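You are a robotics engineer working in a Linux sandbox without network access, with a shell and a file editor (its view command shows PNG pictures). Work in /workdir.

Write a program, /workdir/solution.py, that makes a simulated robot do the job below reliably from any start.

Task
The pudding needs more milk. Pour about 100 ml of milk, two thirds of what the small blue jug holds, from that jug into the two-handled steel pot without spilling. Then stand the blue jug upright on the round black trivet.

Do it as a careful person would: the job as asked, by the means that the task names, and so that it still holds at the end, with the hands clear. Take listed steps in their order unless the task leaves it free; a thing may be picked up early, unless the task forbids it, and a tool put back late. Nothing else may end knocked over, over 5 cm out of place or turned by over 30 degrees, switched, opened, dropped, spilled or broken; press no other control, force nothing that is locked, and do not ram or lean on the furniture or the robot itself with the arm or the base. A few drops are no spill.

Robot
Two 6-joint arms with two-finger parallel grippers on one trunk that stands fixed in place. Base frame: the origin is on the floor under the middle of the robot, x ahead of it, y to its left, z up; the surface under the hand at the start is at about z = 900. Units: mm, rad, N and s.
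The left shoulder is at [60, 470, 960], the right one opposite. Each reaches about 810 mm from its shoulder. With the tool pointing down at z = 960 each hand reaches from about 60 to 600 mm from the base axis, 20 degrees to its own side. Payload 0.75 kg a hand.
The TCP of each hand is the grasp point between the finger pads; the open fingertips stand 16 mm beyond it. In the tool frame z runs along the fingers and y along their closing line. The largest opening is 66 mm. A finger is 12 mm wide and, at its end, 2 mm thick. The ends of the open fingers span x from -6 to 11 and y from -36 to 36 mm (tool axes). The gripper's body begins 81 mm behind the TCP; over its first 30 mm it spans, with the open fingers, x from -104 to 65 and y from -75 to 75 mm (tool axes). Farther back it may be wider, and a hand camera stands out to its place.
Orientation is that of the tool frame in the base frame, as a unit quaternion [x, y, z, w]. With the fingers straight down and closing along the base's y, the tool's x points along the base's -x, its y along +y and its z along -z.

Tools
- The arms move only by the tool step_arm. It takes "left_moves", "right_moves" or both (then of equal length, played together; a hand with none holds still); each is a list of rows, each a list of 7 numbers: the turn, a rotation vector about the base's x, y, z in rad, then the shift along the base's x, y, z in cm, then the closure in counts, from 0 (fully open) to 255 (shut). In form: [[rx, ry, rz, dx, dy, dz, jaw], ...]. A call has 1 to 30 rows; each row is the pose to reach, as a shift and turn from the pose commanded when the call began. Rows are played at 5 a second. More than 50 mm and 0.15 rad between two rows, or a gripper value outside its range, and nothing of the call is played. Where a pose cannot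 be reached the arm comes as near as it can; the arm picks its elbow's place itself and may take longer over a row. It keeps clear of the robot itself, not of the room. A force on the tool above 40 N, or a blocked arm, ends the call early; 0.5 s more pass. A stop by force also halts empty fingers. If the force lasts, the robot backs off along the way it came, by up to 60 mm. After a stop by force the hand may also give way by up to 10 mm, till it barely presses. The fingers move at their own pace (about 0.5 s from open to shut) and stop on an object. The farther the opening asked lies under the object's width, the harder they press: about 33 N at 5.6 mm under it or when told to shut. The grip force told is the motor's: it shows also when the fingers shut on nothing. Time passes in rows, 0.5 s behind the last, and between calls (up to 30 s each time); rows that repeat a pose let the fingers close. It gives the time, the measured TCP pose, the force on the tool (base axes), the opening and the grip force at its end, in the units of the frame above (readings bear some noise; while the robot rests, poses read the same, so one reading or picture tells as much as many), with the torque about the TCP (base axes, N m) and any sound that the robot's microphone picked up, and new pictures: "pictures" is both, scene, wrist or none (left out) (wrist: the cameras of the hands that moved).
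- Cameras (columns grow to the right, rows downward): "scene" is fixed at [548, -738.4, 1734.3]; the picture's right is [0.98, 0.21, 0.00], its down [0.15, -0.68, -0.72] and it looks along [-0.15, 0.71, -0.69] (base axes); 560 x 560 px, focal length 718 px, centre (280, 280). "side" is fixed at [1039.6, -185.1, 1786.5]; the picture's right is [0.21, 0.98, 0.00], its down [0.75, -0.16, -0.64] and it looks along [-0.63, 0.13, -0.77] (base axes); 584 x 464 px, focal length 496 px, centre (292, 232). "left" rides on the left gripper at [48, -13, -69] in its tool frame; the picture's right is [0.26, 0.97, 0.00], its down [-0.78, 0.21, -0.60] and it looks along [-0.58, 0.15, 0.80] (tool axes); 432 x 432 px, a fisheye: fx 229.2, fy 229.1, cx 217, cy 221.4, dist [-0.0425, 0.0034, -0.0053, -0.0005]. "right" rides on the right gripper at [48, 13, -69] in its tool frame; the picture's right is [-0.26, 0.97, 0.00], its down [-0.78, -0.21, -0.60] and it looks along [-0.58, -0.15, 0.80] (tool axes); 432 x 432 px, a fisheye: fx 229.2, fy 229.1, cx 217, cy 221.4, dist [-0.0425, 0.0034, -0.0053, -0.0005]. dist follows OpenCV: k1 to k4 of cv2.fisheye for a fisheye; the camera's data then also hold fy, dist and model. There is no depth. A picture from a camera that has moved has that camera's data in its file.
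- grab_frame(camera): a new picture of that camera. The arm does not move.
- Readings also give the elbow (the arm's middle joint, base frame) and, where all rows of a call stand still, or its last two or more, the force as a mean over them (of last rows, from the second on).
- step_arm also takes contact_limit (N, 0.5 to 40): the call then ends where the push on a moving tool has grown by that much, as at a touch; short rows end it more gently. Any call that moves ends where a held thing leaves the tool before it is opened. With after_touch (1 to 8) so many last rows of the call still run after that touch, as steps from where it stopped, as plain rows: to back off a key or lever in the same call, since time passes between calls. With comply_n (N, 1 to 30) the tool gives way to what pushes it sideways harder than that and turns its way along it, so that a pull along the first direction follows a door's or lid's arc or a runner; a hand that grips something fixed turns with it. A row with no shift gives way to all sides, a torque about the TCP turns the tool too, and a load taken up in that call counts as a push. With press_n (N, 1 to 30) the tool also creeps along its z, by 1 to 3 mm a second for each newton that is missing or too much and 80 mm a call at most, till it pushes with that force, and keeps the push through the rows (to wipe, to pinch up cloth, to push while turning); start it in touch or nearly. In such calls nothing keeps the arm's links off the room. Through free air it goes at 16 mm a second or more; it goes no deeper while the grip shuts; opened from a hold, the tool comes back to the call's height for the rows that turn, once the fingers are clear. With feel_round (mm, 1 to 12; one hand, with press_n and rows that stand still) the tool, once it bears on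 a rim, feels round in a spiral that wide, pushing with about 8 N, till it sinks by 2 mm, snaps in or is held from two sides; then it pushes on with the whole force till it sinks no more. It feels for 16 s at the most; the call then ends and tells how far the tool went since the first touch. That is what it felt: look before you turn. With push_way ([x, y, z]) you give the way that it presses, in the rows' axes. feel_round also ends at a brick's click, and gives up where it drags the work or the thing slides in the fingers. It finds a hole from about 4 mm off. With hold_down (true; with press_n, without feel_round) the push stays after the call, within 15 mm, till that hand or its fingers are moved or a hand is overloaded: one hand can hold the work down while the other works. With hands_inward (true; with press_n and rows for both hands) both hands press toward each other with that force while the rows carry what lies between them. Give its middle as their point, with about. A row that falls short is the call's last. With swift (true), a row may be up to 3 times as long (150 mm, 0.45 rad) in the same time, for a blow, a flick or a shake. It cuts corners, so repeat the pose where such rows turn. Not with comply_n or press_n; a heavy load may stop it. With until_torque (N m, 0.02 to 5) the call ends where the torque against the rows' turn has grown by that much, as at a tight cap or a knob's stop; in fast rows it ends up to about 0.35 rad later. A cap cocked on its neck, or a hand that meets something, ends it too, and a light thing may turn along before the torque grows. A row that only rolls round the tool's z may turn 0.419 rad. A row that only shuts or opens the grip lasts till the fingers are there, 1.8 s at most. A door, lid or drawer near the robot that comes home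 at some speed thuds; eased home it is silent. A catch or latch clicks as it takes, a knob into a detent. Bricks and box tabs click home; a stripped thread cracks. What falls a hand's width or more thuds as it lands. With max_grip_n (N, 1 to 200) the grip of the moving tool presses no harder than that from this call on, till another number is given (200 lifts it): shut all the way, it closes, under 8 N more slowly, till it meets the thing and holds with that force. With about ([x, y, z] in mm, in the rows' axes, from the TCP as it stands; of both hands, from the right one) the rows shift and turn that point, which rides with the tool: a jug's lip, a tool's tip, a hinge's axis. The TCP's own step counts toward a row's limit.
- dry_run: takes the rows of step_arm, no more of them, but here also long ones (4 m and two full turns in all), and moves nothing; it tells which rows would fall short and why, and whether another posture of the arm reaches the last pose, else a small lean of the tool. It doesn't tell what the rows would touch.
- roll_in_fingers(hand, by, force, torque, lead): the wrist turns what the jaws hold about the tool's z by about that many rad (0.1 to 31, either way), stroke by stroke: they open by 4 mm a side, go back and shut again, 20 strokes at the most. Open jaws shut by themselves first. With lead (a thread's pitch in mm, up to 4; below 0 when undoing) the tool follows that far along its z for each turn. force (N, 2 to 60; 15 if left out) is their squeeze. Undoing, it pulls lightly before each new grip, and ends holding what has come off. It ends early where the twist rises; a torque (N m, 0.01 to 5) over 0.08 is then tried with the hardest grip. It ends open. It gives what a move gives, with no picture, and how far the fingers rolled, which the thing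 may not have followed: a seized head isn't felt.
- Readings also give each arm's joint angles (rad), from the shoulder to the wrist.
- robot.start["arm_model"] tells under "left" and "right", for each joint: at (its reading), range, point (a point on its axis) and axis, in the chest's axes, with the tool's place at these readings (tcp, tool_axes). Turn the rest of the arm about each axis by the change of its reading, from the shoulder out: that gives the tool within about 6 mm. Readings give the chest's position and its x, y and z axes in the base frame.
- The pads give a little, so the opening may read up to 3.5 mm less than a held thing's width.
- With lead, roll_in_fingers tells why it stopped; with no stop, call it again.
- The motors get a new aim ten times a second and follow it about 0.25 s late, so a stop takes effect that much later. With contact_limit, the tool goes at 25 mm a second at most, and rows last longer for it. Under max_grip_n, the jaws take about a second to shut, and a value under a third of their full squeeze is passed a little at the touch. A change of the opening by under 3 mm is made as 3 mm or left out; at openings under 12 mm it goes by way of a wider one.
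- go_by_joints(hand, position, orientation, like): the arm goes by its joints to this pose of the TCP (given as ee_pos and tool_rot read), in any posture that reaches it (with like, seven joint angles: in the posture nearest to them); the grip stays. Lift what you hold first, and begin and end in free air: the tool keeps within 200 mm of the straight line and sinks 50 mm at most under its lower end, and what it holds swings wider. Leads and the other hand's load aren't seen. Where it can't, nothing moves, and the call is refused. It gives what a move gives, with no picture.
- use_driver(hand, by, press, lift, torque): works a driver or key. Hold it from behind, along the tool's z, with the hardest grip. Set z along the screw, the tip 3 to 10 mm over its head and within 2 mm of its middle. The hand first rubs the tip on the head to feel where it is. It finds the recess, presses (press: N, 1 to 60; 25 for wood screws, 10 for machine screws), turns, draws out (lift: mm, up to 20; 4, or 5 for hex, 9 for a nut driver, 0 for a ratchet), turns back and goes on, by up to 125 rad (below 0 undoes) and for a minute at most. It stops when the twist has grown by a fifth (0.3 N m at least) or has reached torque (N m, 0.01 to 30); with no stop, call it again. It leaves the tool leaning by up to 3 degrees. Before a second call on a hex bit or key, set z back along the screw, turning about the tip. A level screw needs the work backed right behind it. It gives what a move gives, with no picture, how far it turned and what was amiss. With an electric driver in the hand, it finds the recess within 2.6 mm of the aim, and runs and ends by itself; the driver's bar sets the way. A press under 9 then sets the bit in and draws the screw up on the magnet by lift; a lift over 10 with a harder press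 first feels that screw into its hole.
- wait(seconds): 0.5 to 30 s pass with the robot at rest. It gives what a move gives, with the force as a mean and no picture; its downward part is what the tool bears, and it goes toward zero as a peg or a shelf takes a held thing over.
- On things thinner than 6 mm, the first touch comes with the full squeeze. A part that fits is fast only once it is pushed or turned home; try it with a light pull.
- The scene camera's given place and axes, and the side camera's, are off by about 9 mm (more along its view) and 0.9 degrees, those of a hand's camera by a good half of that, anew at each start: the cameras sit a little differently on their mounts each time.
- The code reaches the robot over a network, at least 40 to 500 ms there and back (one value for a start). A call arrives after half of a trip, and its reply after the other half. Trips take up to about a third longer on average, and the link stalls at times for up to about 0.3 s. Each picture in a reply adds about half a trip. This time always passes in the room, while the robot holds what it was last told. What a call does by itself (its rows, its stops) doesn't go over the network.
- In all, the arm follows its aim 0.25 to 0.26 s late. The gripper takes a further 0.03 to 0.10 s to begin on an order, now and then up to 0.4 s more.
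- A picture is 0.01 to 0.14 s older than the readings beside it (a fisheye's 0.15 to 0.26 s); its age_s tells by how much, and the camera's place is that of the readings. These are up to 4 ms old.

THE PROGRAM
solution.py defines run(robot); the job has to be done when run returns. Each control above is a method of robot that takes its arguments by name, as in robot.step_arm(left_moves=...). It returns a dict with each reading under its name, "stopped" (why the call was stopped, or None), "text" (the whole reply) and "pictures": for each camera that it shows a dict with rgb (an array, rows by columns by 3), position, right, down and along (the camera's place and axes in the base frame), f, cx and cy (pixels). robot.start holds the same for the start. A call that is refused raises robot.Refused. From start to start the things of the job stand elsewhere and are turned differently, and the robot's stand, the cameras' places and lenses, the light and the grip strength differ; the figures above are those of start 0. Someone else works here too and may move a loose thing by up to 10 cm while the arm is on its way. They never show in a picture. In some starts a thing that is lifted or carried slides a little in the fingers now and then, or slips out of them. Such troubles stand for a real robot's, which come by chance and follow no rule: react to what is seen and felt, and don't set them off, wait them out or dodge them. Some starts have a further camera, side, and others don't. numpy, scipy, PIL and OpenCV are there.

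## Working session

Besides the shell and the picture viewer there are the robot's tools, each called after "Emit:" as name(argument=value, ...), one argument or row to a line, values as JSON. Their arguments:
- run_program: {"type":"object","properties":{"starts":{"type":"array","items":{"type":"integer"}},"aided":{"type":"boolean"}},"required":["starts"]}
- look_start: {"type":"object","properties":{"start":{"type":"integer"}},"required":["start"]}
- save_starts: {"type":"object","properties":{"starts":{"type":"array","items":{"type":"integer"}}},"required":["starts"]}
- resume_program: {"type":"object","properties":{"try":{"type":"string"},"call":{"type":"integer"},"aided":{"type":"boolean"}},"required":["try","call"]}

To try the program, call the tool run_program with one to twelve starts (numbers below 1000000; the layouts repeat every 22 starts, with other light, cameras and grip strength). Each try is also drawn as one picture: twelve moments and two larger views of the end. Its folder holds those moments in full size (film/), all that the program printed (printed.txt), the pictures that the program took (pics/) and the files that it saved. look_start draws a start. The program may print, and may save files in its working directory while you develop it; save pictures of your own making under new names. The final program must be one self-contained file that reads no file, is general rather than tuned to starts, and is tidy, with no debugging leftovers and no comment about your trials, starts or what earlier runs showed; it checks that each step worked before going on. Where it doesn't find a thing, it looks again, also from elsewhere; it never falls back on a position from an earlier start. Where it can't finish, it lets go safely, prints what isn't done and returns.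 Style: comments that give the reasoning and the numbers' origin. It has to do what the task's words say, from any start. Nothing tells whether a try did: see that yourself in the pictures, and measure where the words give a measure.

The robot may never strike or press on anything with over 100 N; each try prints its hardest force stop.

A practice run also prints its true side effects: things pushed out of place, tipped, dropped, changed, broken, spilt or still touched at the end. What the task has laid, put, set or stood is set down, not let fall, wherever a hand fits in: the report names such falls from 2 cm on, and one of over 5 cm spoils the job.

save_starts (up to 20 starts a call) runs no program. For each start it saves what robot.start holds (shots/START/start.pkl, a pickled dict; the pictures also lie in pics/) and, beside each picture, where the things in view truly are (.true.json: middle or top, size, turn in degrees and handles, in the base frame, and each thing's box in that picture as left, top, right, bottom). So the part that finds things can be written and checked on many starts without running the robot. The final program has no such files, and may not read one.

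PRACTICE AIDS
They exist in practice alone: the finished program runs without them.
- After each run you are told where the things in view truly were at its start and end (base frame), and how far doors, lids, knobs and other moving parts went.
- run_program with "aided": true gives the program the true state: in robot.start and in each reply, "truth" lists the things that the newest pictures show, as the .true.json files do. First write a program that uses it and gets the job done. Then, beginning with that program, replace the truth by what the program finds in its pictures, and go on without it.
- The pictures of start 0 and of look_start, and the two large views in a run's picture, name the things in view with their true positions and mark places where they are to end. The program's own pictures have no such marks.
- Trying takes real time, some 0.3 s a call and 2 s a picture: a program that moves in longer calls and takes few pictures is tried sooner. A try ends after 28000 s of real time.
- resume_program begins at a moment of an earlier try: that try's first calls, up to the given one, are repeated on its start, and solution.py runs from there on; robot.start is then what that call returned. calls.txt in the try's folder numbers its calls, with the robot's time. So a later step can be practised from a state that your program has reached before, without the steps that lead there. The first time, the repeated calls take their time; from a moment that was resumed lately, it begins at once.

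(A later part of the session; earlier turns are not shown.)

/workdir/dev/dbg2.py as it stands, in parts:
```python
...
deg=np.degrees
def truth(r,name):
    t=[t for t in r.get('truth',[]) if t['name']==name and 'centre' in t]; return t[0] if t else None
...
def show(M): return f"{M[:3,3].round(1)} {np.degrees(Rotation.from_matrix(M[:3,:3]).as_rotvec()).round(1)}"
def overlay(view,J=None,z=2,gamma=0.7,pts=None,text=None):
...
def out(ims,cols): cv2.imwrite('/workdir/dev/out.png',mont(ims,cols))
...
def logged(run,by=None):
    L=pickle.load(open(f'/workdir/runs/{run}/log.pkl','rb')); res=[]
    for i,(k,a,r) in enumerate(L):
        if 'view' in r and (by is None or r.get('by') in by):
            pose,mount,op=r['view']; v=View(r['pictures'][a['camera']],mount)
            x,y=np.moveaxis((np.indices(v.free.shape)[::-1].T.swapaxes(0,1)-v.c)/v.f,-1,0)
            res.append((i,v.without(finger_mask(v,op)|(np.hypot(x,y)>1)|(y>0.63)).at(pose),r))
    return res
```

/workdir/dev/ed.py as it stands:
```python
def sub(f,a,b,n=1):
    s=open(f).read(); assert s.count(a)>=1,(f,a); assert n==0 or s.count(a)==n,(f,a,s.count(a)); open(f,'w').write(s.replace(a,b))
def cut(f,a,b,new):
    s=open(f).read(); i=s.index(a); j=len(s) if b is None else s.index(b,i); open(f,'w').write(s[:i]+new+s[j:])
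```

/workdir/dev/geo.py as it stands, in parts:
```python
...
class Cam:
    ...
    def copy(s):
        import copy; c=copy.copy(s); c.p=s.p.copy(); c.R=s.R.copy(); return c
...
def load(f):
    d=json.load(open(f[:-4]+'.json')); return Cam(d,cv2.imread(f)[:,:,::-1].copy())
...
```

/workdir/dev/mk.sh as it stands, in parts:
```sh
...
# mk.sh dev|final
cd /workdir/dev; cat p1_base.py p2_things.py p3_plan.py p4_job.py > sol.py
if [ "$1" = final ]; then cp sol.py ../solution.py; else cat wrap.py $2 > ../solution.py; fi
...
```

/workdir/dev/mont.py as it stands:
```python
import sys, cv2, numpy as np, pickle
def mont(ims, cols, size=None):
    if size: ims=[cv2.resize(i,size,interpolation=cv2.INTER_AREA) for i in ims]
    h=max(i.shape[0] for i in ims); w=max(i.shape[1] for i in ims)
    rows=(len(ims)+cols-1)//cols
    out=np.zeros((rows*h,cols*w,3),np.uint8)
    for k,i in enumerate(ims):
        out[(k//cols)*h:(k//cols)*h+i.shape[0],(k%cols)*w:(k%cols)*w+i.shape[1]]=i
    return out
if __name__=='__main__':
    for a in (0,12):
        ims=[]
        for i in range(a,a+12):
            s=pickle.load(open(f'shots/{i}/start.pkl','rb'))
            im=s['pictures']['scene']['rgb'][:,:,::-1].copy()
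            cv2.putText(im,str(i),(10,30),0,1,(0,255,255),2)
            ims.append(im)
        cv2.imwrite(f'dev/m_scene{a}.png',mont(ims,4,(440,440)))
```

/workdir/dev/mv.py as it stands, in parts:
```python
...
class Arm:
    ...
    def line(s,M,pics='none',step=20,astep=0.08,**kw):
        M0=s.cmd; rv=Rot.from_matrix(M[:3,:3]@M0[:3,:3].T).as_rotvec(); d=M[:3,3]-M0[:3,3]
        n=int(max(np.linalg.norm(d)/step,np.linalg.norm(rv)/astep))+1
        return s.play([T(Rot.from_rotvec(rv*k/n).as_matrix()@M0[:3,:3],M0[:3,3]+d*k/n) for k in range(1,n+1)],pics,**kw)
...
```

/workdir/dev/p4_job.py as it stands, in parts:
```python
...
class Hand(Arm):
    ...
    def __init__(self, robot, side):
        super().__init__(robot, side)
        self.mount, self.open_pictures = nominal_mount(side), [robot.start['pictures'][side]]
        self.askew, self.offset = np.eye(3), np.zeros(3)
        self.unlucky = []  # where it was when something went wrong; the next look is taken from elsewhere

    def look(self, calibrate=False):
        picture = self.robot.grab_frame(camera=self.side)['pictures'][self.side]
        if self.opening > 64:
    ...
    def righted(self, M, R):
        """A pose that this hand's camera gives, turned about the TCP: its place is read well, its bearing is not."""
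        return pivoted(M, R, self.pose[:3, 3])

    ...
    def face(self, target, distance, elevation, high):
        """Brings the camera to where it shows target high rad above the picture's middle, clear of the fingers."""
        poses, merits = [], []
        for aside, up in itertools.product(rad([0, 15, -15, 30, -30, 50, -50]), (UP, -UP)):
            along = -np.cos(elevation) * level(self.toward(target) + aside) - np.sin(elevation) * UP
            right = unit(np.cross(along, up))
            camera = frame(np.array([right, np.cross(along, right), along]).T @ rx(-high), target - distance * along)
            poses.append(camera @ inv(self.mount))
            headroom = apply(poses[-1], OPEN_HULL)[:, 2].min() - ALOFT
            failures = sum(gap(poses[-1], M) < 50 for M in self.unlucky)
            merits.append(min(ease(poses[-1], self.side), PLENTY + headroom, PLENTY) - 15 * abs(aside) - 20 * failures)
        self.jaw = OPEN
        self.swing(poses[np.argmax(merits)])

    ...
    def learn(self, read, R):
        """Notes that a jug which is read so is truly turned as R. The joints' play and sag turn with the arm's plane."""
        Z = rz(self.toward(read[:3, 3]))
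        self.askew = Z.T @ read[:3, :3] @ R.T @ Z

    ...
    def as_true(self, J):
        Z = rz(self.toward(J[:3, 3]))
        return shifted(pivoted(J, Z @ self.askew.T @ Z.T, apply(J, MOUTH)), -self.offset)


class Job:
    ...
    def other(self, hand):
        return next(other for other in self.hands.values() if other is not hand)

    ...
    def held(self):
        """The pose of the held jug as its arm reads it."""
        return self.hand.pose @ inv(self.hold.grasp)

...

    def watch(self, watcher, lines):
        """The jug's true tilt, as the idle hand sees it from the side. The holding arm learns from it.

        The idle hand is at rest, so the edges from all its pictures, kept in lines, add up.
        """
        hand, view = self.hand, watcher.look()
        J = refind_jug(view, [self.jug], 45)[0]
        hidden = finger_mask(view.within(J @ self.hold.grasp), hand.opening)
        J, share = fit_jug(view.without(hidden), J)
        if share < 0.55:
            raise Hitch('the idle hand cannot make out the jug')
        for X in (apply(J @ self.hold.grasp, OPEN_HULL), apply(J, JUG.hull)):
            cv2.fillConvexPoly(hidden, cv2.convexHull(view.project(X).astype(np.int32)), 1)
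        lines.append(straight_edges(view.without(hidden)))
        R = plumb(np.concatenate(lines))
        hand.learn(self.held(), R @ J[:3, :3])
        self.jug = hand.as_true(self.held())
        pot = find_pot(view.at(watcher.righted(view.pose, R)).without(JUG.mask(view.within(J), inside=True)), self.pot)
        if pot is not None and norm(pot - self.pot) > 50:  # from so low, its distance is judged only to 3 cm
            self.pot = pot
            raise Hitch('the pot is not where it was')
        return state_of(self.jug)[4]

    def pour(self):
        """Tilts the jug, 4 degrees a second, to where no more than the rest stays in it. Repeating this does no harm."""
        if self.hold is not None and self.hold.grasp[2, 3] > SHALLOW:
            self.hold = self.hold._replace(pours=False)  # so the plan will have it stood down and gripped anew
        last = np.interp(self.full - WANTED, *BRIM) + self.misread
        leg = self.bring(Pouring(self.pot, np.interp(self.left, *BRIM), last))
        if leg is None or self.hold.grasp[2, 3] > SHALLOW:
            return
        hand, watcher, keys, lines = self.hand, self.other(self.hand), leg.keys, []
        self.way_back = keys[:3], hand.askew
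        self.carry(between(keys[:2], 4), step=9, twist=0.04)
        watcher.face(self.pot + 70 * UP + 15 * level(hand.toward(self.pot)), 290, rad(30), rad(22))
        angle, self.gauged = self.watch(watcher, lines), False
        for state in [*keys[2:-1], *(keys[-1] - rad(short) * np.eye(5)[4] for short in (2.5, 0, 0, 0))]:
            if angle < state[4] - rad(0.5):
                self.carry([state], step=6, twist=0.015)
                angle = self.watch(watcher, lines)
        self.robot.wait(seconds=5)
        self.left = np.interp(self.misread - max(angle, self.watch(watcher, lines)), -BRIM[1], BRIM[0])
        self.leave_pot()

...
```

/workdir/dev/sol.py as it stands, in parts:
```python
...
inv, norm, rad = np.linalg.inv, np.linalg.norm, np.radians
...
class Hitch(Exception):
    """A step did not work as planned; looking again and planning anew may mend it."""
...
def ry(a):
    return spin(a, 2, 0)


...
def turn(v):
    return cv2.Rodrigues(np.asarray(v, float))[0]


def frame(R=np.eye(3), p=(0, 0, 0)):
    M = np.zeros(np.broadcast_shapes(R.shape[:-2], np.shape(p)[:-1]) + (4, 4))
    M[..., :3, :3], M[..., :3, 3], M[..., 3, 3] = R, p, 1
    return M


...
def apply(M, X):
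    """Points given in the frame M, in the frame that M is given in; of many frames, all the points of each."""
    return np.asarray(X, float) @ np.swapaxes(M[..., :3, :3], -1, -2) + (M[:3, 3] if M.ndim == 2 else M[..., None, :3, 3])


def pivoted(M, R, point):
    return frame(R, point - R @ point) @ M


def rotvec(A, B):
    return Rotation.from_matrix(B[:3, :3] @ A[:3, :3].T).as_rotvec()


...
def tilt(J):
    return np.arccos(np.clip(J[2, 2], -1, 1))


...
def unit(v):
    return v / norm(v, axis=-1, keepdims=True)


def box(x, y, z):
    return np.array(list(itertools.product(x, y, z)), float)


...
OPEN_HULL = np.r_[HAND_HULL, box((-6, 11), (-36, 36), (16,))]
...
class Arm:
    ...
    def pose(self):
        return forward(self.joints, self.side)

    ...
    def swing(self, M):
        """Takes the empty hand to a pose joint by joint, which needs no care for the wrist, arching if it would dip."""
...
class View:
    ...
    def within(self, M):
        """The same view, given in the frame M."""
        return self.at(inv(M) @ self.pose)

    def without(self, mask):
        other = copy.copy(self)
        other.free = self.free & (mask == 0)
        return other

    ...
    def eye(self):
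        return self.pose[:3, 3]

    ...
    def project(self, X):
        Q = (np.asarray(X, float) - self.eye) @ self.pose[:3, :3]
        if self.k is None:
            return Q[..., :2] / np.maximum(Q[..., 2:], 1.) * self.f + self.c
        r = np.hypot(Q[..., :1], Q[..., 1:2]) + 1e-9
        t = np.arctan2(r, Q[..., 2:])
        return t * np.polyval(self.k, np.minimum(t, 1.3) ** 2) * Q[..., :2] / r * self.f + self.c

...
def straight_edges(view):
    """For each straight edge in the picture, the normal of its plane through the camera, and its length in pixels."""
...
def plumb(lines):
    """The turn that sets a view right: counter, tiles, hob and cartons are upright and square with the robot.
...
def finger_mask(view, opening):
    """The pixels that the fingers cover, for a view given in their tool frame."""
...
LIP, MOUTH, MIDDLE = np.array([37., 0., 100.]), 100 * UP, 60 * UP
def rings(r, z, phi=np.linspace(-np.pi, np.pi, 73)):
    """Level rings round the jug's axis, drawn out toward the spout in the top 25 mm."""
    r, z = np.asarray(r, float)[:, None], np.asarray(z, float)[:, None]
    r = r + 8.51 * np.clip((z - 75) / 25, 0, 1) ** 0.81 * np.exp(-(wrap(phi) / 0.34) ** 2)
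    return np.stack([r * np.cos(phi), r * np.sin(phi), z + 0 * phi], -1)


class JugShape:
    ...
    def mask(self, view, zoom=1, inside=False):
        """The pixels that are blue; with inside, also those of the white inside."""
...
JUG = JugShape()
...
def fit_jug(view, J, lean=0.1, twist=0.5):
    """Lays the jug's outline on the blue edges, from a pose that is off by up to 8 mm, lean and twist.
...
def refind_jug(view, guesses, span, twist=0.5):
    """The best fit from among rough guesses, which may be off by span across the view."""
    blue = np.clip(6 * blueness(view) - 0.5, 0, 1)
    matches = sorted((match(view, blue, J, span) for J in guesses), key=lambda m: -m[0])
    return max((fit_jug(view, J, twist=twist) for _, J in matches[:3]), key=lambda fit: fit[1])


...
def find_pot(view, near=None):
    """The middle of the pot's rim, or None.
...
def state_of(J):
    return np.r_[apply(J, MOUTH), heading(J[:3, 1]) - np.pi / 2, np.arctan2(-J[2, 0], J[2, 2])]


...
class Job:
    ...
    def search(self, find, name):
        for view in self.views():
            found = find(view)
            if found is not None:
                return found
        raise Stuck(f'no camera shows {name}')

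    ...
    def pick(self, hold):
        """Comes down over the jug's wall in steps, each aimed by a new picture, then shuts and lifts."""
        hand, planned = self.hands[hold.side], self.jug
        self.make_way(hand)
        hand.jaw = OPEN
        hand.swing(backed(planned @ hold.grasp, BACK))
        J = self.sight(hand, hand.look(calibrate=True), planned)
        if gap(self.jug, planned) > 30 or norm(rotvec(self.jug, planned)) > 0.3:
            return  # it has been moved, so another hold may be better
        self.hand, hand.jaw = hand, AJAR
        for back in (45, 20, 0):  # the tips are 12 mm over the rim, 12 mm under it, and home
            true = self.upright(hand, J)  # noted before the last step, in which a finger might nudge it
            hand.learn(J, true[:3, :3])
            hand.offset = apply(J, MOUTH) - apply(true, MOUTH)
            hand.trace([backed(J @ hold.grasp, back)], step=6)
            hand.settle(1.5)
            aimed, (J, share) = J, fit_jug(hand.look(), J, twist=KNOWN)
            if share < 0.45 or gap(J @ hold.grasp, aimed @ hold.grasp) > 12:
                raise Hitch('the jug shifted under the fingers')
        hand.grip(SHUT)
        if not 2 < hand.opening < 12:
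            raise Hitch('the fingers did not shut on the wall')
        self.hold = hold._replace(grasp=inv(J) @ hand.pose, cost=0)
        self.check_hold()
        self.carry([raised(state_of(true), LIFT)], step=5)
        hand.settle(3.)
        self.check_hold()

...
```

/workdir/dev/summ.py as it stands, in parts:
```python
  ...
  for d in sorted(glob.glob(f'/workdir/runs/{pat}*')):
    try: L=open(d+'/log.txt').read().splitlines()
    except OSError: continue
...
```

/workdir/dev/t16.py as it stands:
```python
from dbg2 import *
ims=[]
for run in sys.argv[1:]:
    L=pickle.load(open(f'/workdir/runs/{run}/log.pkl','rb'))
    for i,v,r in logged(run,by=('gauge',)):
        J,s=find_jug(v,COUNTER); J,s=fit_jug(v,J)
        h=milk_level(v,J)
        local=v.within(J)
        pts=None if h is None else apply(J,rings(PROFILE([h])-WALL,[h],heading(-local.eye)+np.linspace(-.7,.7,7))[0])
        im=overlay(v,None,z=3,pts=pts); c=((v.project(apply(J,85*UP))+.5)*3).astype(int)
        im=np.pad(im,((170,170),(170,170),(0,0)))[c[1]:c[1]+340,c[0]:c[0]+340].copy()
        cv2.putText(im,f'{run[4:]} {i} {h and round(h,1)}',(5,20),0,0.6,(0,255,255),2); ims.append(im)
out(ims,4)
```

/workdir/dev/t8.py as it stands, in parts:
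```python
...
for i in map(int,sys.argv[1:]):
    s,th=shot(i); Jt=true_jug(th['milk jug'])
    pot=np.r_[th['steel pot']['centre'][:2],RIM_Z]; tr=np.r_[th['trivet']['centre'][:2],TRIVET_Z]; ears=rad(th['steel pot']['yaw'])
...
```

View /workdir/dev/out.png

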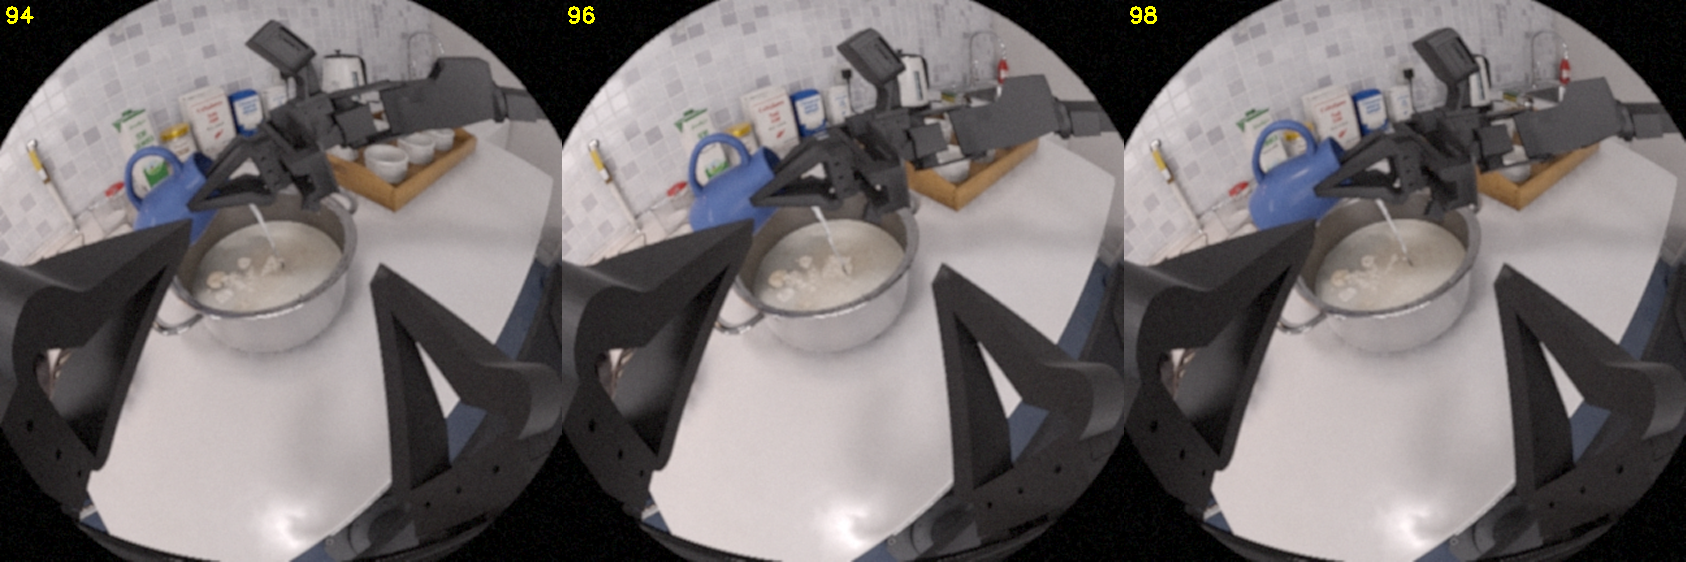

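```bash
cd /workdir/dev; cat > t23.py <<'E'
# collects the watcher's lines, jug fit and true tilt from logged runs
from dbg2 import *
import re, os
def parse(s):
    m=re.search(r'\[([^\]]*)\] \[([^\]]*)\]',s); p,r=(np.array(x.split(),float) for x in m.groups()); return frame(turn(np.radians(r)),p)
data=[]
for d in sorted(glob.glob('/workdir/runs/01[4-8]*')+glob.glob('/workdir/runs/02*')):
    if not os.path.exists(d+'/log.pkl'): continue
    run=d.split('/')[-1]; L=open(d+'/log.txt').read().splitlines()
    views={i:(v,r) for i,v,r in logged(run,by=('watch',))}
    grasp=None; J=None; session=0
    for l in L:
        w=l.split()
        if len(w)<3: continue
        if w[2]=='check_hold': grasp=parse(l[l.index('grasp'):])
        if w[2]=='face': session+=1
        if w[2]=='fit_jug': J=parse(l)
        if w[2]=='watch' and 'true' in l:
            v,r=views[int(w[0])]
            hidden=finger_mask(v.within(J@grasp),4)
            for X in (apply(J@grasp,OPEN_HULL),apply(J,JUG.hull)):
                cv2.fillConvexPoly(hidden,cv2.convexHull(v.project(X).astype(np.int32)),1)
            t=truth(r,'milk jug')
            data.append(dict(run=run,session=session,i=int(w[0]),J=J,lines=straight_edges(v.without(hidden)),tilt=t and t['tilt'],yaw=t and t['yaw'],pose=v.pose))
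pickle.dump(data,open('watch.pkl','wb')); print(len(data))
E
python t23.py; cat > t24.py <<'E'
from dbg2 import *
import time
data=pickle.load(open('watch.pkl','rb'))
def support(lines,R):
    miss=abs(lines[:,:3]@R.T).min(1); spread=np.sqrt(0.006**2+lines[:,3]**-3)
    return (np.sqrt(lines[:,3])/(1+(miss/spread/1.5)**2)).sum()
def plumb0(lines,R,wides=(0.08, 0.06, 0.04, 0.03, 0.02, 0.01, 0.005, 0, 0, 0)):
    length=lines[:,3:]
    for wide in wides:
        miss, spread = lines[:, :3] @ R.T, np.sqrt(wide ** 2 + 0.006 ** 2 + length ** -3)
        weight = (length if wide > 0.015 else 1) / (spread + miss ** 2 / 4 / spread) ** 2
        weight = (weight * (abs(miss) < abs(miss).min(1, keepdims=True) + 0.01)).reshape(-1, 1)
        D = np.cross(miss[:, None], np.eye(3)).reshape(-1, 3)
        R = turn(-np.linalg.solve(D.T @ (weight * D) + 100 * np.eye(3), D.T @ (weight * miss.reshape(-1, 1)))) @ R
    return R
def multi(lines):
    Rs=[plumb0(lines,turn(v),(0.03,0.02,0.01,0.005,0,0,0)) for v in box(*[rad([-6,0,6])]*3)]+[plumb(lines)]
    return max(Rs,key=lambda R:support(lines,R))
for key,g in itertools.groupby(data,lambda d:(d['run'],d['session'])):
    g=list(g); lines=np.concatenate([d['lines'] for d in g])
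    a,b=plumb(lines),multi(lines); c=multi(g[0]['lines'])
    e=lambda R: np.mean([deg(tilt(R@d['J'][:3,:3]))-d['tilt'] for d in g if d['tilt']])
    rv=lambda R: deg(Rotation.from_matrix(R).as_rotvec()).round(1)
    print(key[0][1:],len(g),len(lines),rv(a),f'{support(lines,a):.0f} e {e(a):.1f} |',rv(b),f'{support(lines,b):.0f} e {e(b):.1f} | first',rv(c))
E
python t24.py
```

```text
156
15_start0 7 1127 [-0.6  2.7  0.3] 1714 e -0.3 | [-0.6  2.7  0.3] 1715 e -0.3 | first [-0.8  2.9  0.3]
15_start2 7 948 [ 1.3 -3.7 -4. ] 1471 e -0.0 | [ 1.3 -3.7 -3.9] 1471 e -0.1 | first [ 0.9 -3.1 -3.9]
15_start5 7 1344 [-0.7 -0.3  0. ] 1660 e 0.8 | [-0.7 -0.7  0. ] 1660 e 1.0 | first [-1.5 -0.3  0.3]
15_start7 4 660 [ 0.5 -0.5 -0.9] 992 e -0.3 | [ 0.4 -0.5 -0.9] 993 e -0.4 | first [ 0.7 -0.4 -0.6]
15_start7 7 1083 [ 0.2 -0.8 -0.7] 1667 e 0.2 | [ 0.2 -0.8 -0.7] 1667 e 0.2 | first [ 0.4 -0.3 -0.8]
16_start13 7 1105 [ 1.9 -0.8  0.1] 1452 e 1.1 | [2.  0.5 0.3] 1456 e 0.6 | first [ 1.5 -0.2  0.5]
16_start18 7 1082 [-4.9  3.6  1. ] 1424 e 0.4 | [-5.9 -4.4 -8.6] 1451 e 3.7 | first [-5.2  3.7  1.2]
16_start7 7 1199 [ 0.  -0.6 -0.6] 1797 e -0.3 | [-0.  -0.5 -0.6] 1797 e -0.3 | first [ 0.  -0.3 -0.5]
17_start29 7 877 [-0.2 -0.7 -0.5] 1279 e -0.0 | [-0.2 -0.6 -0.6] 1280 e -0.0 | first [-0.1 -0.5 -0.5]
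17_start35 7 914 [1.5 0.6 0.7] 1262 e 0.1 | [1.5 0.6 0.6] 1263 e 0.0 | first [1.4 1.  0.4]
17_start40 7 1643 [-0.9 -0.1  0.6] 2294 e 0.2 | [-1.  -0.3  0.7] 2297 e 0.4 | first [-1.3  3.3  0.1]
17_start6 7 971 [-0.5  0.4  0.5] 1439 e -0.1 | [-0.6  0.4  0.5] 1439 e -0.1 | first [-0.7  0.4  0.7]
18_start29 7 906 [ 0.1 -0.6 -0.7] 1309 e 0.3 | [ 0.1 -0.6 -0.7] 1309 e 0.3 | first [ 0.4 -0.3 -0.6]
18_start57 7 1186 [ 1.9 -0.3 -0.1] 1525 e 1.4 | [1.9 0.6 0.1] 1529 e 1.0 | first [ 1.5 -7.7  1.1]
18_start62 7 1560 [-1.  -0.5  1. ] 2180 e 0.6 | [-1.  -0.5  1.1] 2181 e 0.6 | first [-1.4 -0.4  0.9]
18_start9 6 941 [ 2.  -2.8 -2.3] 1414 e 0.5 | [ 2.  -2.8 -2.3] 1414 e 0.5 | first [ 2.  -2.9 -2.2]
20_start10 7 1555 [-0.4 -1.7  2.3] 2245 e 0.5 | [-0.5 -1.6  2.5] 2246 e 0.5 | first [-0.7 -1.1  2.6]
20_start12 4 516 [ 4.3 -1.5 -4.3] 653 e -2.7 | [ 4.9 -6.6 -4.2] 693 e -0.3 | first [ 4.5 -6.6 -3.6]
20_start12 7 984 [ 5.6 -6.7 -2.7] 1065 e 0.4 | [ 5.7 -6.7 -2.8] 1065 e 0.4 | first [ 5.6 -7.3 -3. ]
20_start15 7 1467 [ 0.1  4.3 -1.9] 1721 e 0.6 | [ 0.1  4.5 -1.6] 1727 e 0.6 | first [-0.4  4.6 -1.7]
20_start17 9 1145 [ 2.2 -2.6  1.5] 1597 e 1.2 | [ 2.2 -2.6  1.5] 1597 e 1.2 | first [1.5 1.2 0.2]
20_start19 7 1160 [ 0.6  1.3 -0.5] 1387 e 0.5 | [ 0.7  1.3 -0.5] 1388 e 0.6 | first [ 1.   4.6 -3.7]
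20_start20 7 988 [-0.2  0.2 -0.2] 1547 e -0.2 | [-0.2  0.2 -0.2] 1547 e -0.2 | first [ 0.   0.3 -0. ]
```

```bash
cd /workdir/dev; python - <<'E'
from ed import *
sub('t23.py',"t=truth(r,'milk jug')\n","t=truth(r,'milk jug'); mid=np.array(re.search(r'mid \\[([^\\]]*)\\]',l)[1].split(),float); tcp=(v.pose@inv(r['view'][1]))[:3,3]\n")
sub('t23.py',"pose=v.pose))","pose=v.pose,mid=mid,tcp=tcp,true=t and t['centre']))")
E
python t23.py; python - <<'E'
exec(open('/workdir/dev/t24.py').read().split('for key,g')[0])
for key,g in itertools.groupby(data,lambda d:(d['run'],d['session'])):
    g=list(g); lines=np.concatenate([d['lines'] for d in g])
    a=plumb(lines)
    rv=lambda R: deg(Rotation.from_matrix(R).as_rotvec()).round(1)
    seen=np.array([apply(d['J'],[-18.4,0,50])-d['tcp'] for d in g]); known=np.array([d['mid']-d['tcp'] for d in g])
    res=np.cross(unit(seen@a.T),unit(known))
    print(key[0][1:],rv(a),'left over',deg(res.mean(0)).round(1),deg(res[0]).round(1),'dist',norm(seen,axis=1).mean().round(),norm(known,axis=1).mean().round(),'dir',unit(known.mean(0)))
E
```

```text
156
15_start0 [-0.6  2.7  0.3] left over [ 0.4  1.5 -0.1] [0.7 1.7 0.1] dist 213.0 215.0 dir [ 0.94 -0.23 -0.24]
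15_start2 [ 1.3 -3.7 -4. ] left over [-2.4 -0.7 -8.1] [-3.8 -1.1 -8.9] dist 221.0 201.0 dir [ 0.93 -0.29 -0.25]
15_start5 [-0.7 -0.3  0. ] left over [ 1.1 -1.7  0.4] [-0.6  0.4 -0.2] dist 177.0 181.0 dir [ 0.73  0.4  -0.55]
15_start7 [ 0.5 -0.5 -0.9] left over [0.4 0.4 0.9] [0.5 0.9 0.4] dist 221.0 210.0 dir [ 0.92 -0.28 -0.28]
15_start7 [ 0.2 -0.8 -0.7] left over [0.5 0.7 0.9] [1.  1.9 0.3] dist 223.0 212.0 dir [ 0.93 -0.28 -0.25]
16_start13 [ 1.9 -0.8  0.1] left over [1.8 3.6 4. ] [2.  2.1 3.7] dist 223.0 210.0 dir [ 0.94 -0.23 -0.23]
16_start18 [-4.9  3.6  1. ] left over [-0.3 -0.  -1.3] [-0.8 -0.7 -1.3] dist 202.0 198.0 dir [ 0.93 -0.29 -0.23]
16_start7 [ 0.  -0.6 -0.6] left over [0.2 0.1 0.5] [ 0.6  1.7 -0.4] dist 218.0 205.0 dir [ 0.93 -0.27 -0.23]
17_start29 [-0.2 -0.7 -0.5] left over [0.3 0.1 1.3] [0.6 1.  0.6] dist 228.0 210.0 dir [ 0.95 -0.23 -0.22]
17_start35 [1.5 0.6 0.7] left over [1.4 1.7 3.9] [1.4 0.7 3.6] dist 236.0 223.0 dir [ 0.94 -0.23 -0.24]
17_start40 [-0.9 -0.1  0.6] left over [ 1.3 -3.  -0.5] [ 0.  -1.4 -1.3] dist 175.0 178.0 dir [ 0.74  0.42 -0.53]
17_start6 [-0.5  0.4  0.5] left over [-0.1 -1.6  1.2] [-0.4 -1.1  0.4] dist 212.0 204.0 dir [ 0.93 -0.27 -0.27]
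18_start29 [ 0.1 -0.6 -0.7] left over [ 0.3 -0.2  1.4] [0.8 1.3 0.8] dist 227.0 209.0 dir [ 0.95 -0.23 -0.22]
18_start57 [ 1.9 -0.3 -0.1] left over [2.1 3.4 4.2] [1.9 1.3 3.9] dist 227.0 213.0 dir [ 0.93 -0.25 -0.27]
18_start62 [-1.  -0.5  1. ] left over [ 0.9 -0.2  1.1] [-0.8  1.   0.1] dist 178.0 181.0 dir [ 0.73  0.42 -0.54]
18_start9 [ 2.  -2.8 -2.3] left over [-1.3 -2.1 -2.5] [-1.8 -1.  -3.7] dist 217.0 199.0 dir [ 0.93 -0.28 -0.25]
20_start10 [-0.4 -1.7  2.3] left over [ 0.5 -2.1 -0.9] [-0.1 -1.4 -1.4] dist 173.0 171.0 dir [ 0.69  0.44 -0.57]
20_start12 [ 4.3 -1.5 -4.3] left over [-3.3 -5.1 -6.3] [-4.6 -5.8 -5.4] dist 218.0 202.0 dir [ 0.93 -0.26 -0.27]
20_start12 [ 5.6 -6.7 -2.7] left over [ 1.4  4.5 -7.9] [ 0.2  2.5 -6.8] dist 163.0 168.0 dir [ 0.64 -0.71 -0.3 ]
20_start15 [ 0.1  4.3 -1.9] left over [ 0.5 -1.4 -0.5] [-1.3 -0.1 -1.3] dist 160.0 168.0 dir [ 0.67  0.47 -0.57]
20_start17 [ 2.2 -2.6  1.5] left over [2.2 4.2 3. ] [2.5 2.6 3.4] dist 205.0 205.0 dir [ 0.92 -0.3  -0.25]
20_start19 [ 0.6  1.3 -0.5] left over [2.2 0.8 2.9] [2.7 0.1 3.5] dist 188.0 189.0 dir [ 0.8  -0.37 -0.48]
20_start20 [-0.2  0.2 -0.2] left over [-0.6 -1.1 -1.1] [-0.5 -1.  -0.2] dist 199.0 197.0 dir [ 0.94 -0.25 -0.23]
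```

```bash
cd /workdir/dev; cat > t25.py <<'E'
exec(open('/workdir/dev/t24.py').read().split('for key,g')[0])
def segs(view):
    root = cv2.resize(np.sqrt(view.rgb.astype(np.float32).mean(2)), None, fx=2, fy=2, interpolation=cv2.INTER_CUBIC)
    ends = cv2.createLineSegmentDetector(cv2.LSD_REFINE_STD, 0.6, 0.8, 1.).detect(np.uint8(root.clip(0) * 255 / root.max()))[0].reshape(-1, 2, 2) / 2 - 0.25
    return ends
ims=[]
for run,i in (('020_start12',96),):
    v=[v for k,v,r in logged(run,by=('watch',)) if k==i][0]
    d=[d for d in data if d['run']==run and d['i']==i][0]
    E=segs(v); rays=v.ray(E); N=unit(np.cross(rays[:,0],rays[:,1]))
    for rv in ([4.3,-1.5,-4.3],[4.9,-6.6,-4.2]):
        R=turn(rad(rv)); im=overlay(v,None,z=2)
        for l in d['lines']:
            k=np.argmax(abs(N@l[:3])); m=abs(R@l[:3]); s=np.sqrt(.006**2+l[3]**-3)
            col=[(0,0,255),(0,200,0),(255,0,0)][m.argmin()] if m.min()<1.5*s else (0,255,255)
            cv2.line(im,*[tuple(((e+.5)*2).astype(int)) for e in E[k]],col,2)
        ims.append(im)
out(ims,2)
E
python t25.py
```

```text
(no output)
```

View /workdir/dev/out.png

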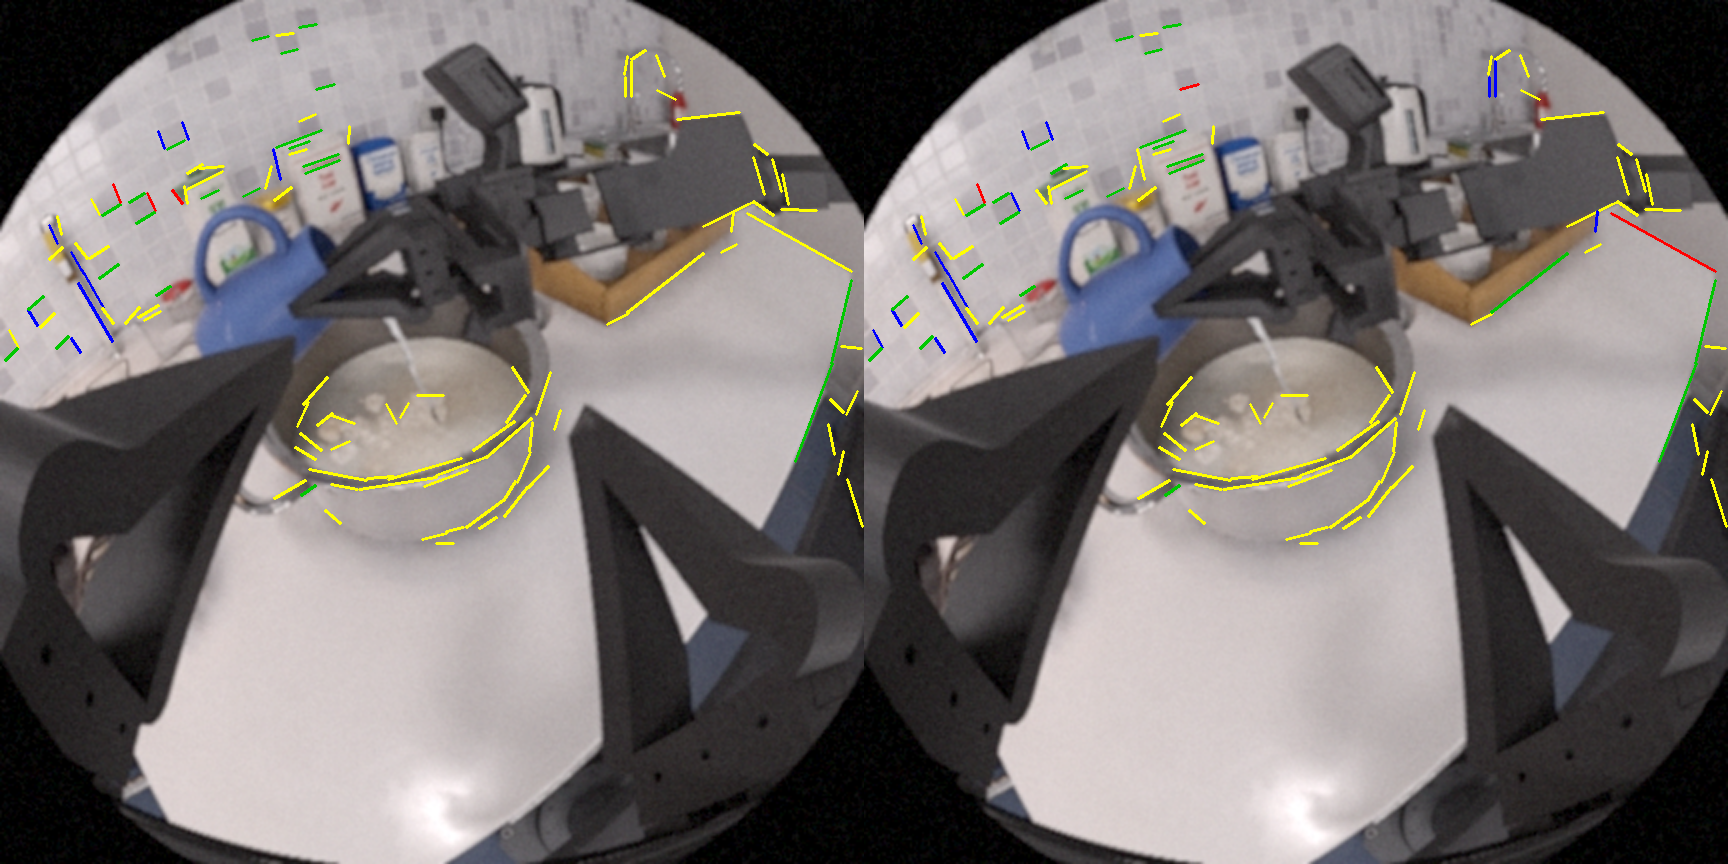

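```bash
cd /workdir/dev; python - <<'E'
from ed import *
sub('t23.py',"            t=truth(r,'milk jug');","""            pot=apply(J,LIP)-np.array(re.search(r'lip \\[([^\\]]*)\\]',l)[1].split(),float); h2=hidden.copy()
            cv2.fillConvexPoly(h2,cv2.convexHull(v.project(pot+rings([125,125],[5,-101]).reshape(-1,3)).astype(np.int32)),1)
            t=truth(r,'milk jug');""")
sub('t23.py',"tilt=t and","lines2=straight_edges(v.without(h2)),tilt=t and")
E
python t23.py; python - <<'E'
exec(open('/workdir/dev/t24.py').read().split('for key,g')[0])
def like(lines,R):
    miss=lines[:,:3]@R.T; s=np.sqrt(0.006**2+lines[:,3:]**-3)
    return np.log1p((0.1/s*np.exp(-miss**2/2/s**2)).max(1)).sum()
for key,g in itertools.groupby(data,lambda d:(d['run'],d['session'])):
    g=list(g)
    e=lambda R: np.mean([deg(tilt(R@d['J'][:3,:3]))-d['tilt'] for d in g if d['tilt']])
    rv=lambda R: deg(Rotation.from_matrix(R).as_rotvec()).round(1)
    o=[]
    for n in (1,4):
        lines=np.concatenate([d['lines2'] for d in g[:n]])
        Rs=[plumb0(lines,turn(v),(0.04,0.03,0.02,0.01,0.005,0,0,0)) for v in box(*[rad([-5,0,5])]*3)]
        a=plumb(lines)
        b=max(Rs,key=lambda R:like(lines,R)/n-norm(rv(R))**2/2/4**2)
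        o.append(f'{rv(a)} {like(lines,a)/n:.0f} e {e(a):.1f} > {rv(b)} {like(lines,b)/n:.0f} e {e(b):.1f}')
    print(key[0][1:],len(lines)//4,' || '.join(o))
E
```

```text
156
15_start0 127 [-0.8  2.9  0.4] 117 e -0.6 > [-0.8  2.9  0.4] 117 e -0.6 || [-0.6  3.   0.4] 110 e -0.4 > [-0.6  2.9  0.4] 110 e -0.4
15_start2 96 [ 0.8 -3.  -3.8] 97 e -0.8 > [ 0.8 -3.  -3.8] 97 e -0.8 || [ 1.3 -3.7 -3.9] 86 e -0.1 > [ 1.2 -3.6 -3.9] 86 e -0.1
15_start5 127 [-1.4 -0.4  0.3] 98 e 1.5 > [-1.4 -0.4  0.3] 98 e 1.5 || [-0.9 -0.6  0.2] 92 e 1.1 > [-0.9 -0.6  0.2] 92 e 1.1
15_start7 120 [ 0.6 -0.4 -0.5] 107 e -0.3 > [ 0.6 -0.4 -0.5] 107 e -0.3 || [ 0.5 -0.5 -0.8] 103 e -0.3 > [ 0.5 -0.5 -0.8] 103 e -0.3
15_start7 122 [ 0.4 -0.4 -0.8] 103 e 0.2 > [ 0.4 -0.4 -0.7] 103 e 0.2 || [ 0.2 -0.6 -0.7] 108 e 0.1 > [ 0.2 -0.6 -0.6] 108 e 0.1
16_start13 117 [ 1.5 -0.2  0.6] 107 e 0.5 > [1.5 0.4 0.8] 107 e 0.3 || [ 1.8 -1.   0.1] 90 e 1.1 > [1.8 0.1 0.4] 91 e 0.6
16_start18 122 [-5.2  3.7  1.2] 96 e 0.2 > [-5.2  3.7  1.2] 96 e 0.1 || [-5.1  3.7  1.1] 83 e 0.3 > [-5.1  3.6  1.1] 83 e 0.2
16_start7 128 [-0.  -0.4 -0.5] 130 e -0.4 > [-0.  -0.4 -0.5] 130 e -0.4 || [-0.  -0.4 -0.6] 115 e -0.4 > [-0.  -0.4 -0.6] 115 e -0.4
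17_start29 91 [-0.2 -0.5 -0.5] 86 e -0.1 > [-0.1 -0.5 -0.5] 86 e -0.0 || [-0.  -0.7 -0.6] 75 e 0.1 > [-0.  -0.7 -0.6] 75 e 0.1
17_start35 92 [1.4 1.  0.5] 108 e -0.3 > [1.4 1.  0.5] 108 e -0.3 || [1.5 0.6 0.6] 77 e 0.1 > [1.5 0.6 0.6] 77 e 0.1
17_start40 162 [-1.1 -0.2  0.4] 131 e 0.5 > [-1.2 -0.2  0.4] 132 e 0.6 || [-1.  -0.4  0.5] 136 e 0.5 > [-1.  -0.5  0.4] 136 e 0.5
17_start6 97 [-0.7  0.3  0.7] 90 e -0.2 > [-0.7  0.3  0.7] 90 e -0.2 || [-0.6  0.5  0.6] 88 e -0.2 > [-0.6  0.5  0.6] 88 e -0.2
18_start29 97 [ 0.5 -0.4 -0.5] 84 e 0.6 > [ 0.5 -0.4 -0.5] 84 e 0.6 || [ 0.1 -0.5 -0.6] 80 e 0.3 > [ 0.1 -0.5 -0.6] 80 e 0.3
18_start57 119 [ 1.8 -2.4  1.1] 93 e 2.2 > [1.7 1.  0.7] 96 e 0.6 || [ 1.7 -0.2  0.1] 89 e 1.2 > [1.7 0.3 0.2] 89 e 0.9
18_start62 143 [-1.3 -0.4  0.8] 121 e 0.8 > [-1.3 -0.4  0.9] 122 e 0.9 || [-1.  -0.5  0.9] 125 e 0.6 > [-1.1 -0.4  1. ] 125 e 0.6
18_start9 112 [ 2.  -3.  -2.1] 110 e 0.6 > [ 2.  -3.  -2.1] 110 e 0.6 || [ 2.  -2.9 -2.2] 99 e 0.5 > [ 2.  -2.9 -2.2] 99 e 0.5
20_start10 141 [-0.7 -1.1  2.7] 126 e 0.6 > [-0.7 -1.1  2.7] 126 e 0.6 || [-0.5 -1.4  2.5] 126 e 0.5 > [-0.6 -1.4  2.5] 126 e 0.6
20_start12 92 [ 4.3 -0.6 -3.8] 78 e -3.0 > [ 4.4 -0.2 -3.8] 78 e -3.1 || [ 4.8 -6.3 -4.2] 70 e -0.5 > [ 4.9 -6.6 -4.1] 70 e -0.3
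20_start12 91 [ 5.6 -7.4 -2.8] 61 e 0.5 > [ 5.6 -7.2 -2.9] 61 e 0.5 || [ 5.6 -7.  -2.6] 59 e 0.4 > [ 5.6 -6.7 -2.7] 59 e 0.3
20_start15 141 [-0.3  4.5 -1.7] 97 e 0.9 > [-0.3  4.5 -1.7] 97 e 0.9 || [ 0.1  4.  -1.7] 95 e 0.7 > [-0.   4.3 -1.6] 96 e 0.7
20_start17 100 [1.7 1.4 1.2] 87 e -1.0 > [1.6 1.4 1.1] 87 e -1.0 || [ 1.8 -1.4  1.6] 81 e 0.3 > [ 1.8 -4.2  1.7] 82 e 1.6
20_start19 101 [ 1.1  2.6 -0.4] 65 e 0.5 > [ 0.   1.5 -3.3] 66 e -0.1 || [0.8 1.9 0.1] 68 e 0.5 > [0.5 1.9 1. ] 69 e 0.2
20_start20 106 [ 0.   0.7 -0.1] 99 e -0.2 > [ 0.   0.6 -0. ] 99 e -0.2 || [-0.2  0.4 -0.2] 97 e -0.2 > [-0.2  0.4 -0.2] 97 e -0.2
```

```bash
cd /workdir/dev; cat > t26.py <<'E'
from dbg2 import *
V={i:v for i,v,r in logged('020_start12',by=('watch',))}
J96=frame(turn(rad([58.,40.9,-99.])),[574.4,44.8,1027.9])
g=J96@pivoted(np.eye(4),ry(rad(5)),LIP)
J,s=refind_jug(V[98],[g],45); print(show(J),s)
grasp=frame(turn(rad([173.7,-16.7,-25.1])),[-4.1,-25.6,86.9])
h=finger_mask(V[98].within(J@grasp),4)
J2,s=fit_jug(V[98].without(h),J); print(show(J2),s)
bad=frame(turn(rad([59.3,52.3,-95.7])),[573.7,48.7,1041.8])
print(deg(norm(rotvec(J2,bad))))
out([overlay(V[98],j,z=3)[200:700,200:700] for j in (J2,bad)],2)
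E
python t26.py
```

```text
[ 579.4   42.4 1041.3] [ 63.6  41.7 -97.8] 0.7132352941176471
[ 579.6   42.4 1041.2] [ 63.5  41.8 -98. ] 0.8785046728971962
9.437422930136018
```

View /workdir/dev/out.png

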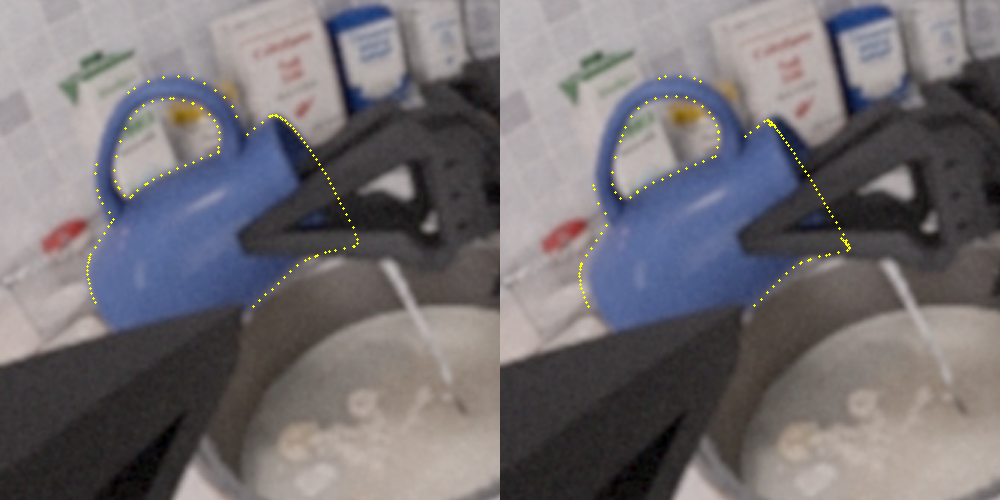

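```bash
cd /workdir/dev; python - <<'E'
from ed import *
f='p4_job.py'
cut(f,"    def watch(self, watcher, lines):","    def pour(self):",'''    def watch(self, watcher):
        """The jug's true tilt, as the idle hand sees it from the side. The holding arm learns from it."""
        hand, view = self.hand, watcher.look()
        J = refind_jug(view, [self.jug, watcher.drift @ self.jug], 45)[0]
        hidden = finger_mask(view.within(J @ self.hold.grasp), hand.opening)
        J, share = fit_jug(view.without(hidden), J)
        if share < 0.55:
            raise Hitch('the idle hand cannot make out the jug')
        pot = self.pot + apply(J, LIP) - apply(self.jug, LIP) + rings([RIM_OUT + 10] * 2, [5, COUNTER - RIM_Z])
        for X in apply(J @ self.hold.grasp, OPEN_HULL), apply(J, JUG.hull), pot:  # their edges are not square
            cv2.fillConvexPoly(hidden, cv2.convexHull(view.project(X.reshape(-1, 3)).astype(np.int32)), 1)
        watcher.lines.append(straight_edges(view.without(hidden)))
        R = plumb(np.concatenate(watcher.lines))
        hand.learn(self.held(), R @ J[:3, :3])
        self.jug = hand.as_true(self.held())
        watcher.drift = J @ inv(self.jug)
        view = view.without(JUG.mask(view.within(J), inside=True))
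        pot = find_pot(view.at(watcher.righted(view.pose, R)), self.pot)
        if pot is not None and norm(pot - self.pot) > 50:  # from so low, its distance is judged only to 3 cm
            self.pot = pot
            raise Hitch('the pot is not where it was')
        return state_of(self.jug)[4]

''')
sub(f,"hand, watcher, keys, lines = self.hand, self.other(self.hand), leg.keys, []","hand, watcher, keys = self.hand, self.other(self.hand), leg.keys")
sub(f,"self.watch(watcher, lines)","self.watch(watcher)",0)
sub(f,"""        self.unlucky = []  # where it was when something went wrong; the next look is taken from elsewhere
""","""        self.unlucky = []  # where it was when something went wrong; the next look is taken from elsewhere
        # While it rests to watch: the straight edges of all its pictures, and how far off it saw the jug last.
        self.lines, self.drift = [], np.eye(4)
""")
sub(f,"""        self.jaw = OPEN
        self.swing(poses[np.argmax(merits)])""","""        self.jaw, self.lines, self.drift = OPEN, [], np.eye(4)
        self.swing(poses[np.argmax(merits)])""")
E
grep -E " watch |check_milk|gauge|milk_level" ../runs/020_start15/log.txt | cut -c1-210;  python t16.py 020_start15 020_start12 020_start10 020_start20
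```

```text
3 4s milk_level 57.294 
3 4s gauge 151.882 
3 4s check_milk None full 152 left 152 misread 0.0
36 65s watch 0.707 deg 40.5 lip [-67.  72.  92.] askew [-0.5  -0.29 -1.37] [ 0.   -0.09  1.4 ] mid [ 485.  -24. 1091.] yaw -69 tilt 40.5 | true [481.0, -27.0, 1092.0] yaw -69.0 tilt 40 F22
38 69s watch 0.854 deg 48.9 lip [-34.  36.  81.] askew [-1.75  0.69 -2.64] [ 0.   -0.09  1.4 ] mid [ 517.  -60. 1091.] yaw -69 tilt 48.9 | true [512.0, -62.0, 1090.0] yaw -71.0 tilt 49 F25
40 72s watch 1.001 deg 57.3 lip [-33.  34.  64.] askew [-3.57  0.67 -2.55] [ 0.   -0.09  1.4 ] mid [ 517.  -60. 1084.] yaw -68 tilt 57.4 | true [511.0, -63.0, 1081.0] yaw -74.0 tilt 56 F26
42 76s watch 1.119 deg 64.1 lip [-32.  38.  60.] askew [-2.51  0.59 -2.26] [ 0.   -0.09  1.4 ] mid [ 515.  -54. 1089.] yaw -74 tilt 64.1 | true [508.0, -59.0, 1086.0] yaw -79.0 tilt 63 F24
44 79s watch 1.184 deg 67.8 lip [-33.  39.  64.] askew [ 0.71  1.17 -3.68] [ 0.   -0.09  1.4 ] mid [ 514.  -50. 1097.] yaw -77 tilt 67.8 | true [505.0, -56.0, 1096.0] yaw -78.0 tilt 69 F24
46 82s watch 1.317 deg 75.5 lip [-38.  35.  72.] askew [-6.34  1.16 -0.31] [ 0.   -0.09  1.4 ] mid [ 509.  -50. 1114.] yaw -52 tilt 75.5 | true [502.0, -55.0, 1110.0] yaw -71.0 tilt 74 F8
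48 89s watch 1.317 deg 75.4 lip [-38.  35.  72.] askew [-6.26  1.13 -0.42] [ 0.   -0.09  1.4 ] mid [ 509.  -50. 1114.] yaw -53 tilt 75.5 | true [503.0, -55.0, 1110.0] yaw -71.0 tilt 74 F6
88 158s milk_level 27.579 
88 158s gauge 52.254 
92 176s milk_level 27.383 
92 176s gauge 51.624 
92 176s check_milk None full 152 left 52 misread 1.5
```

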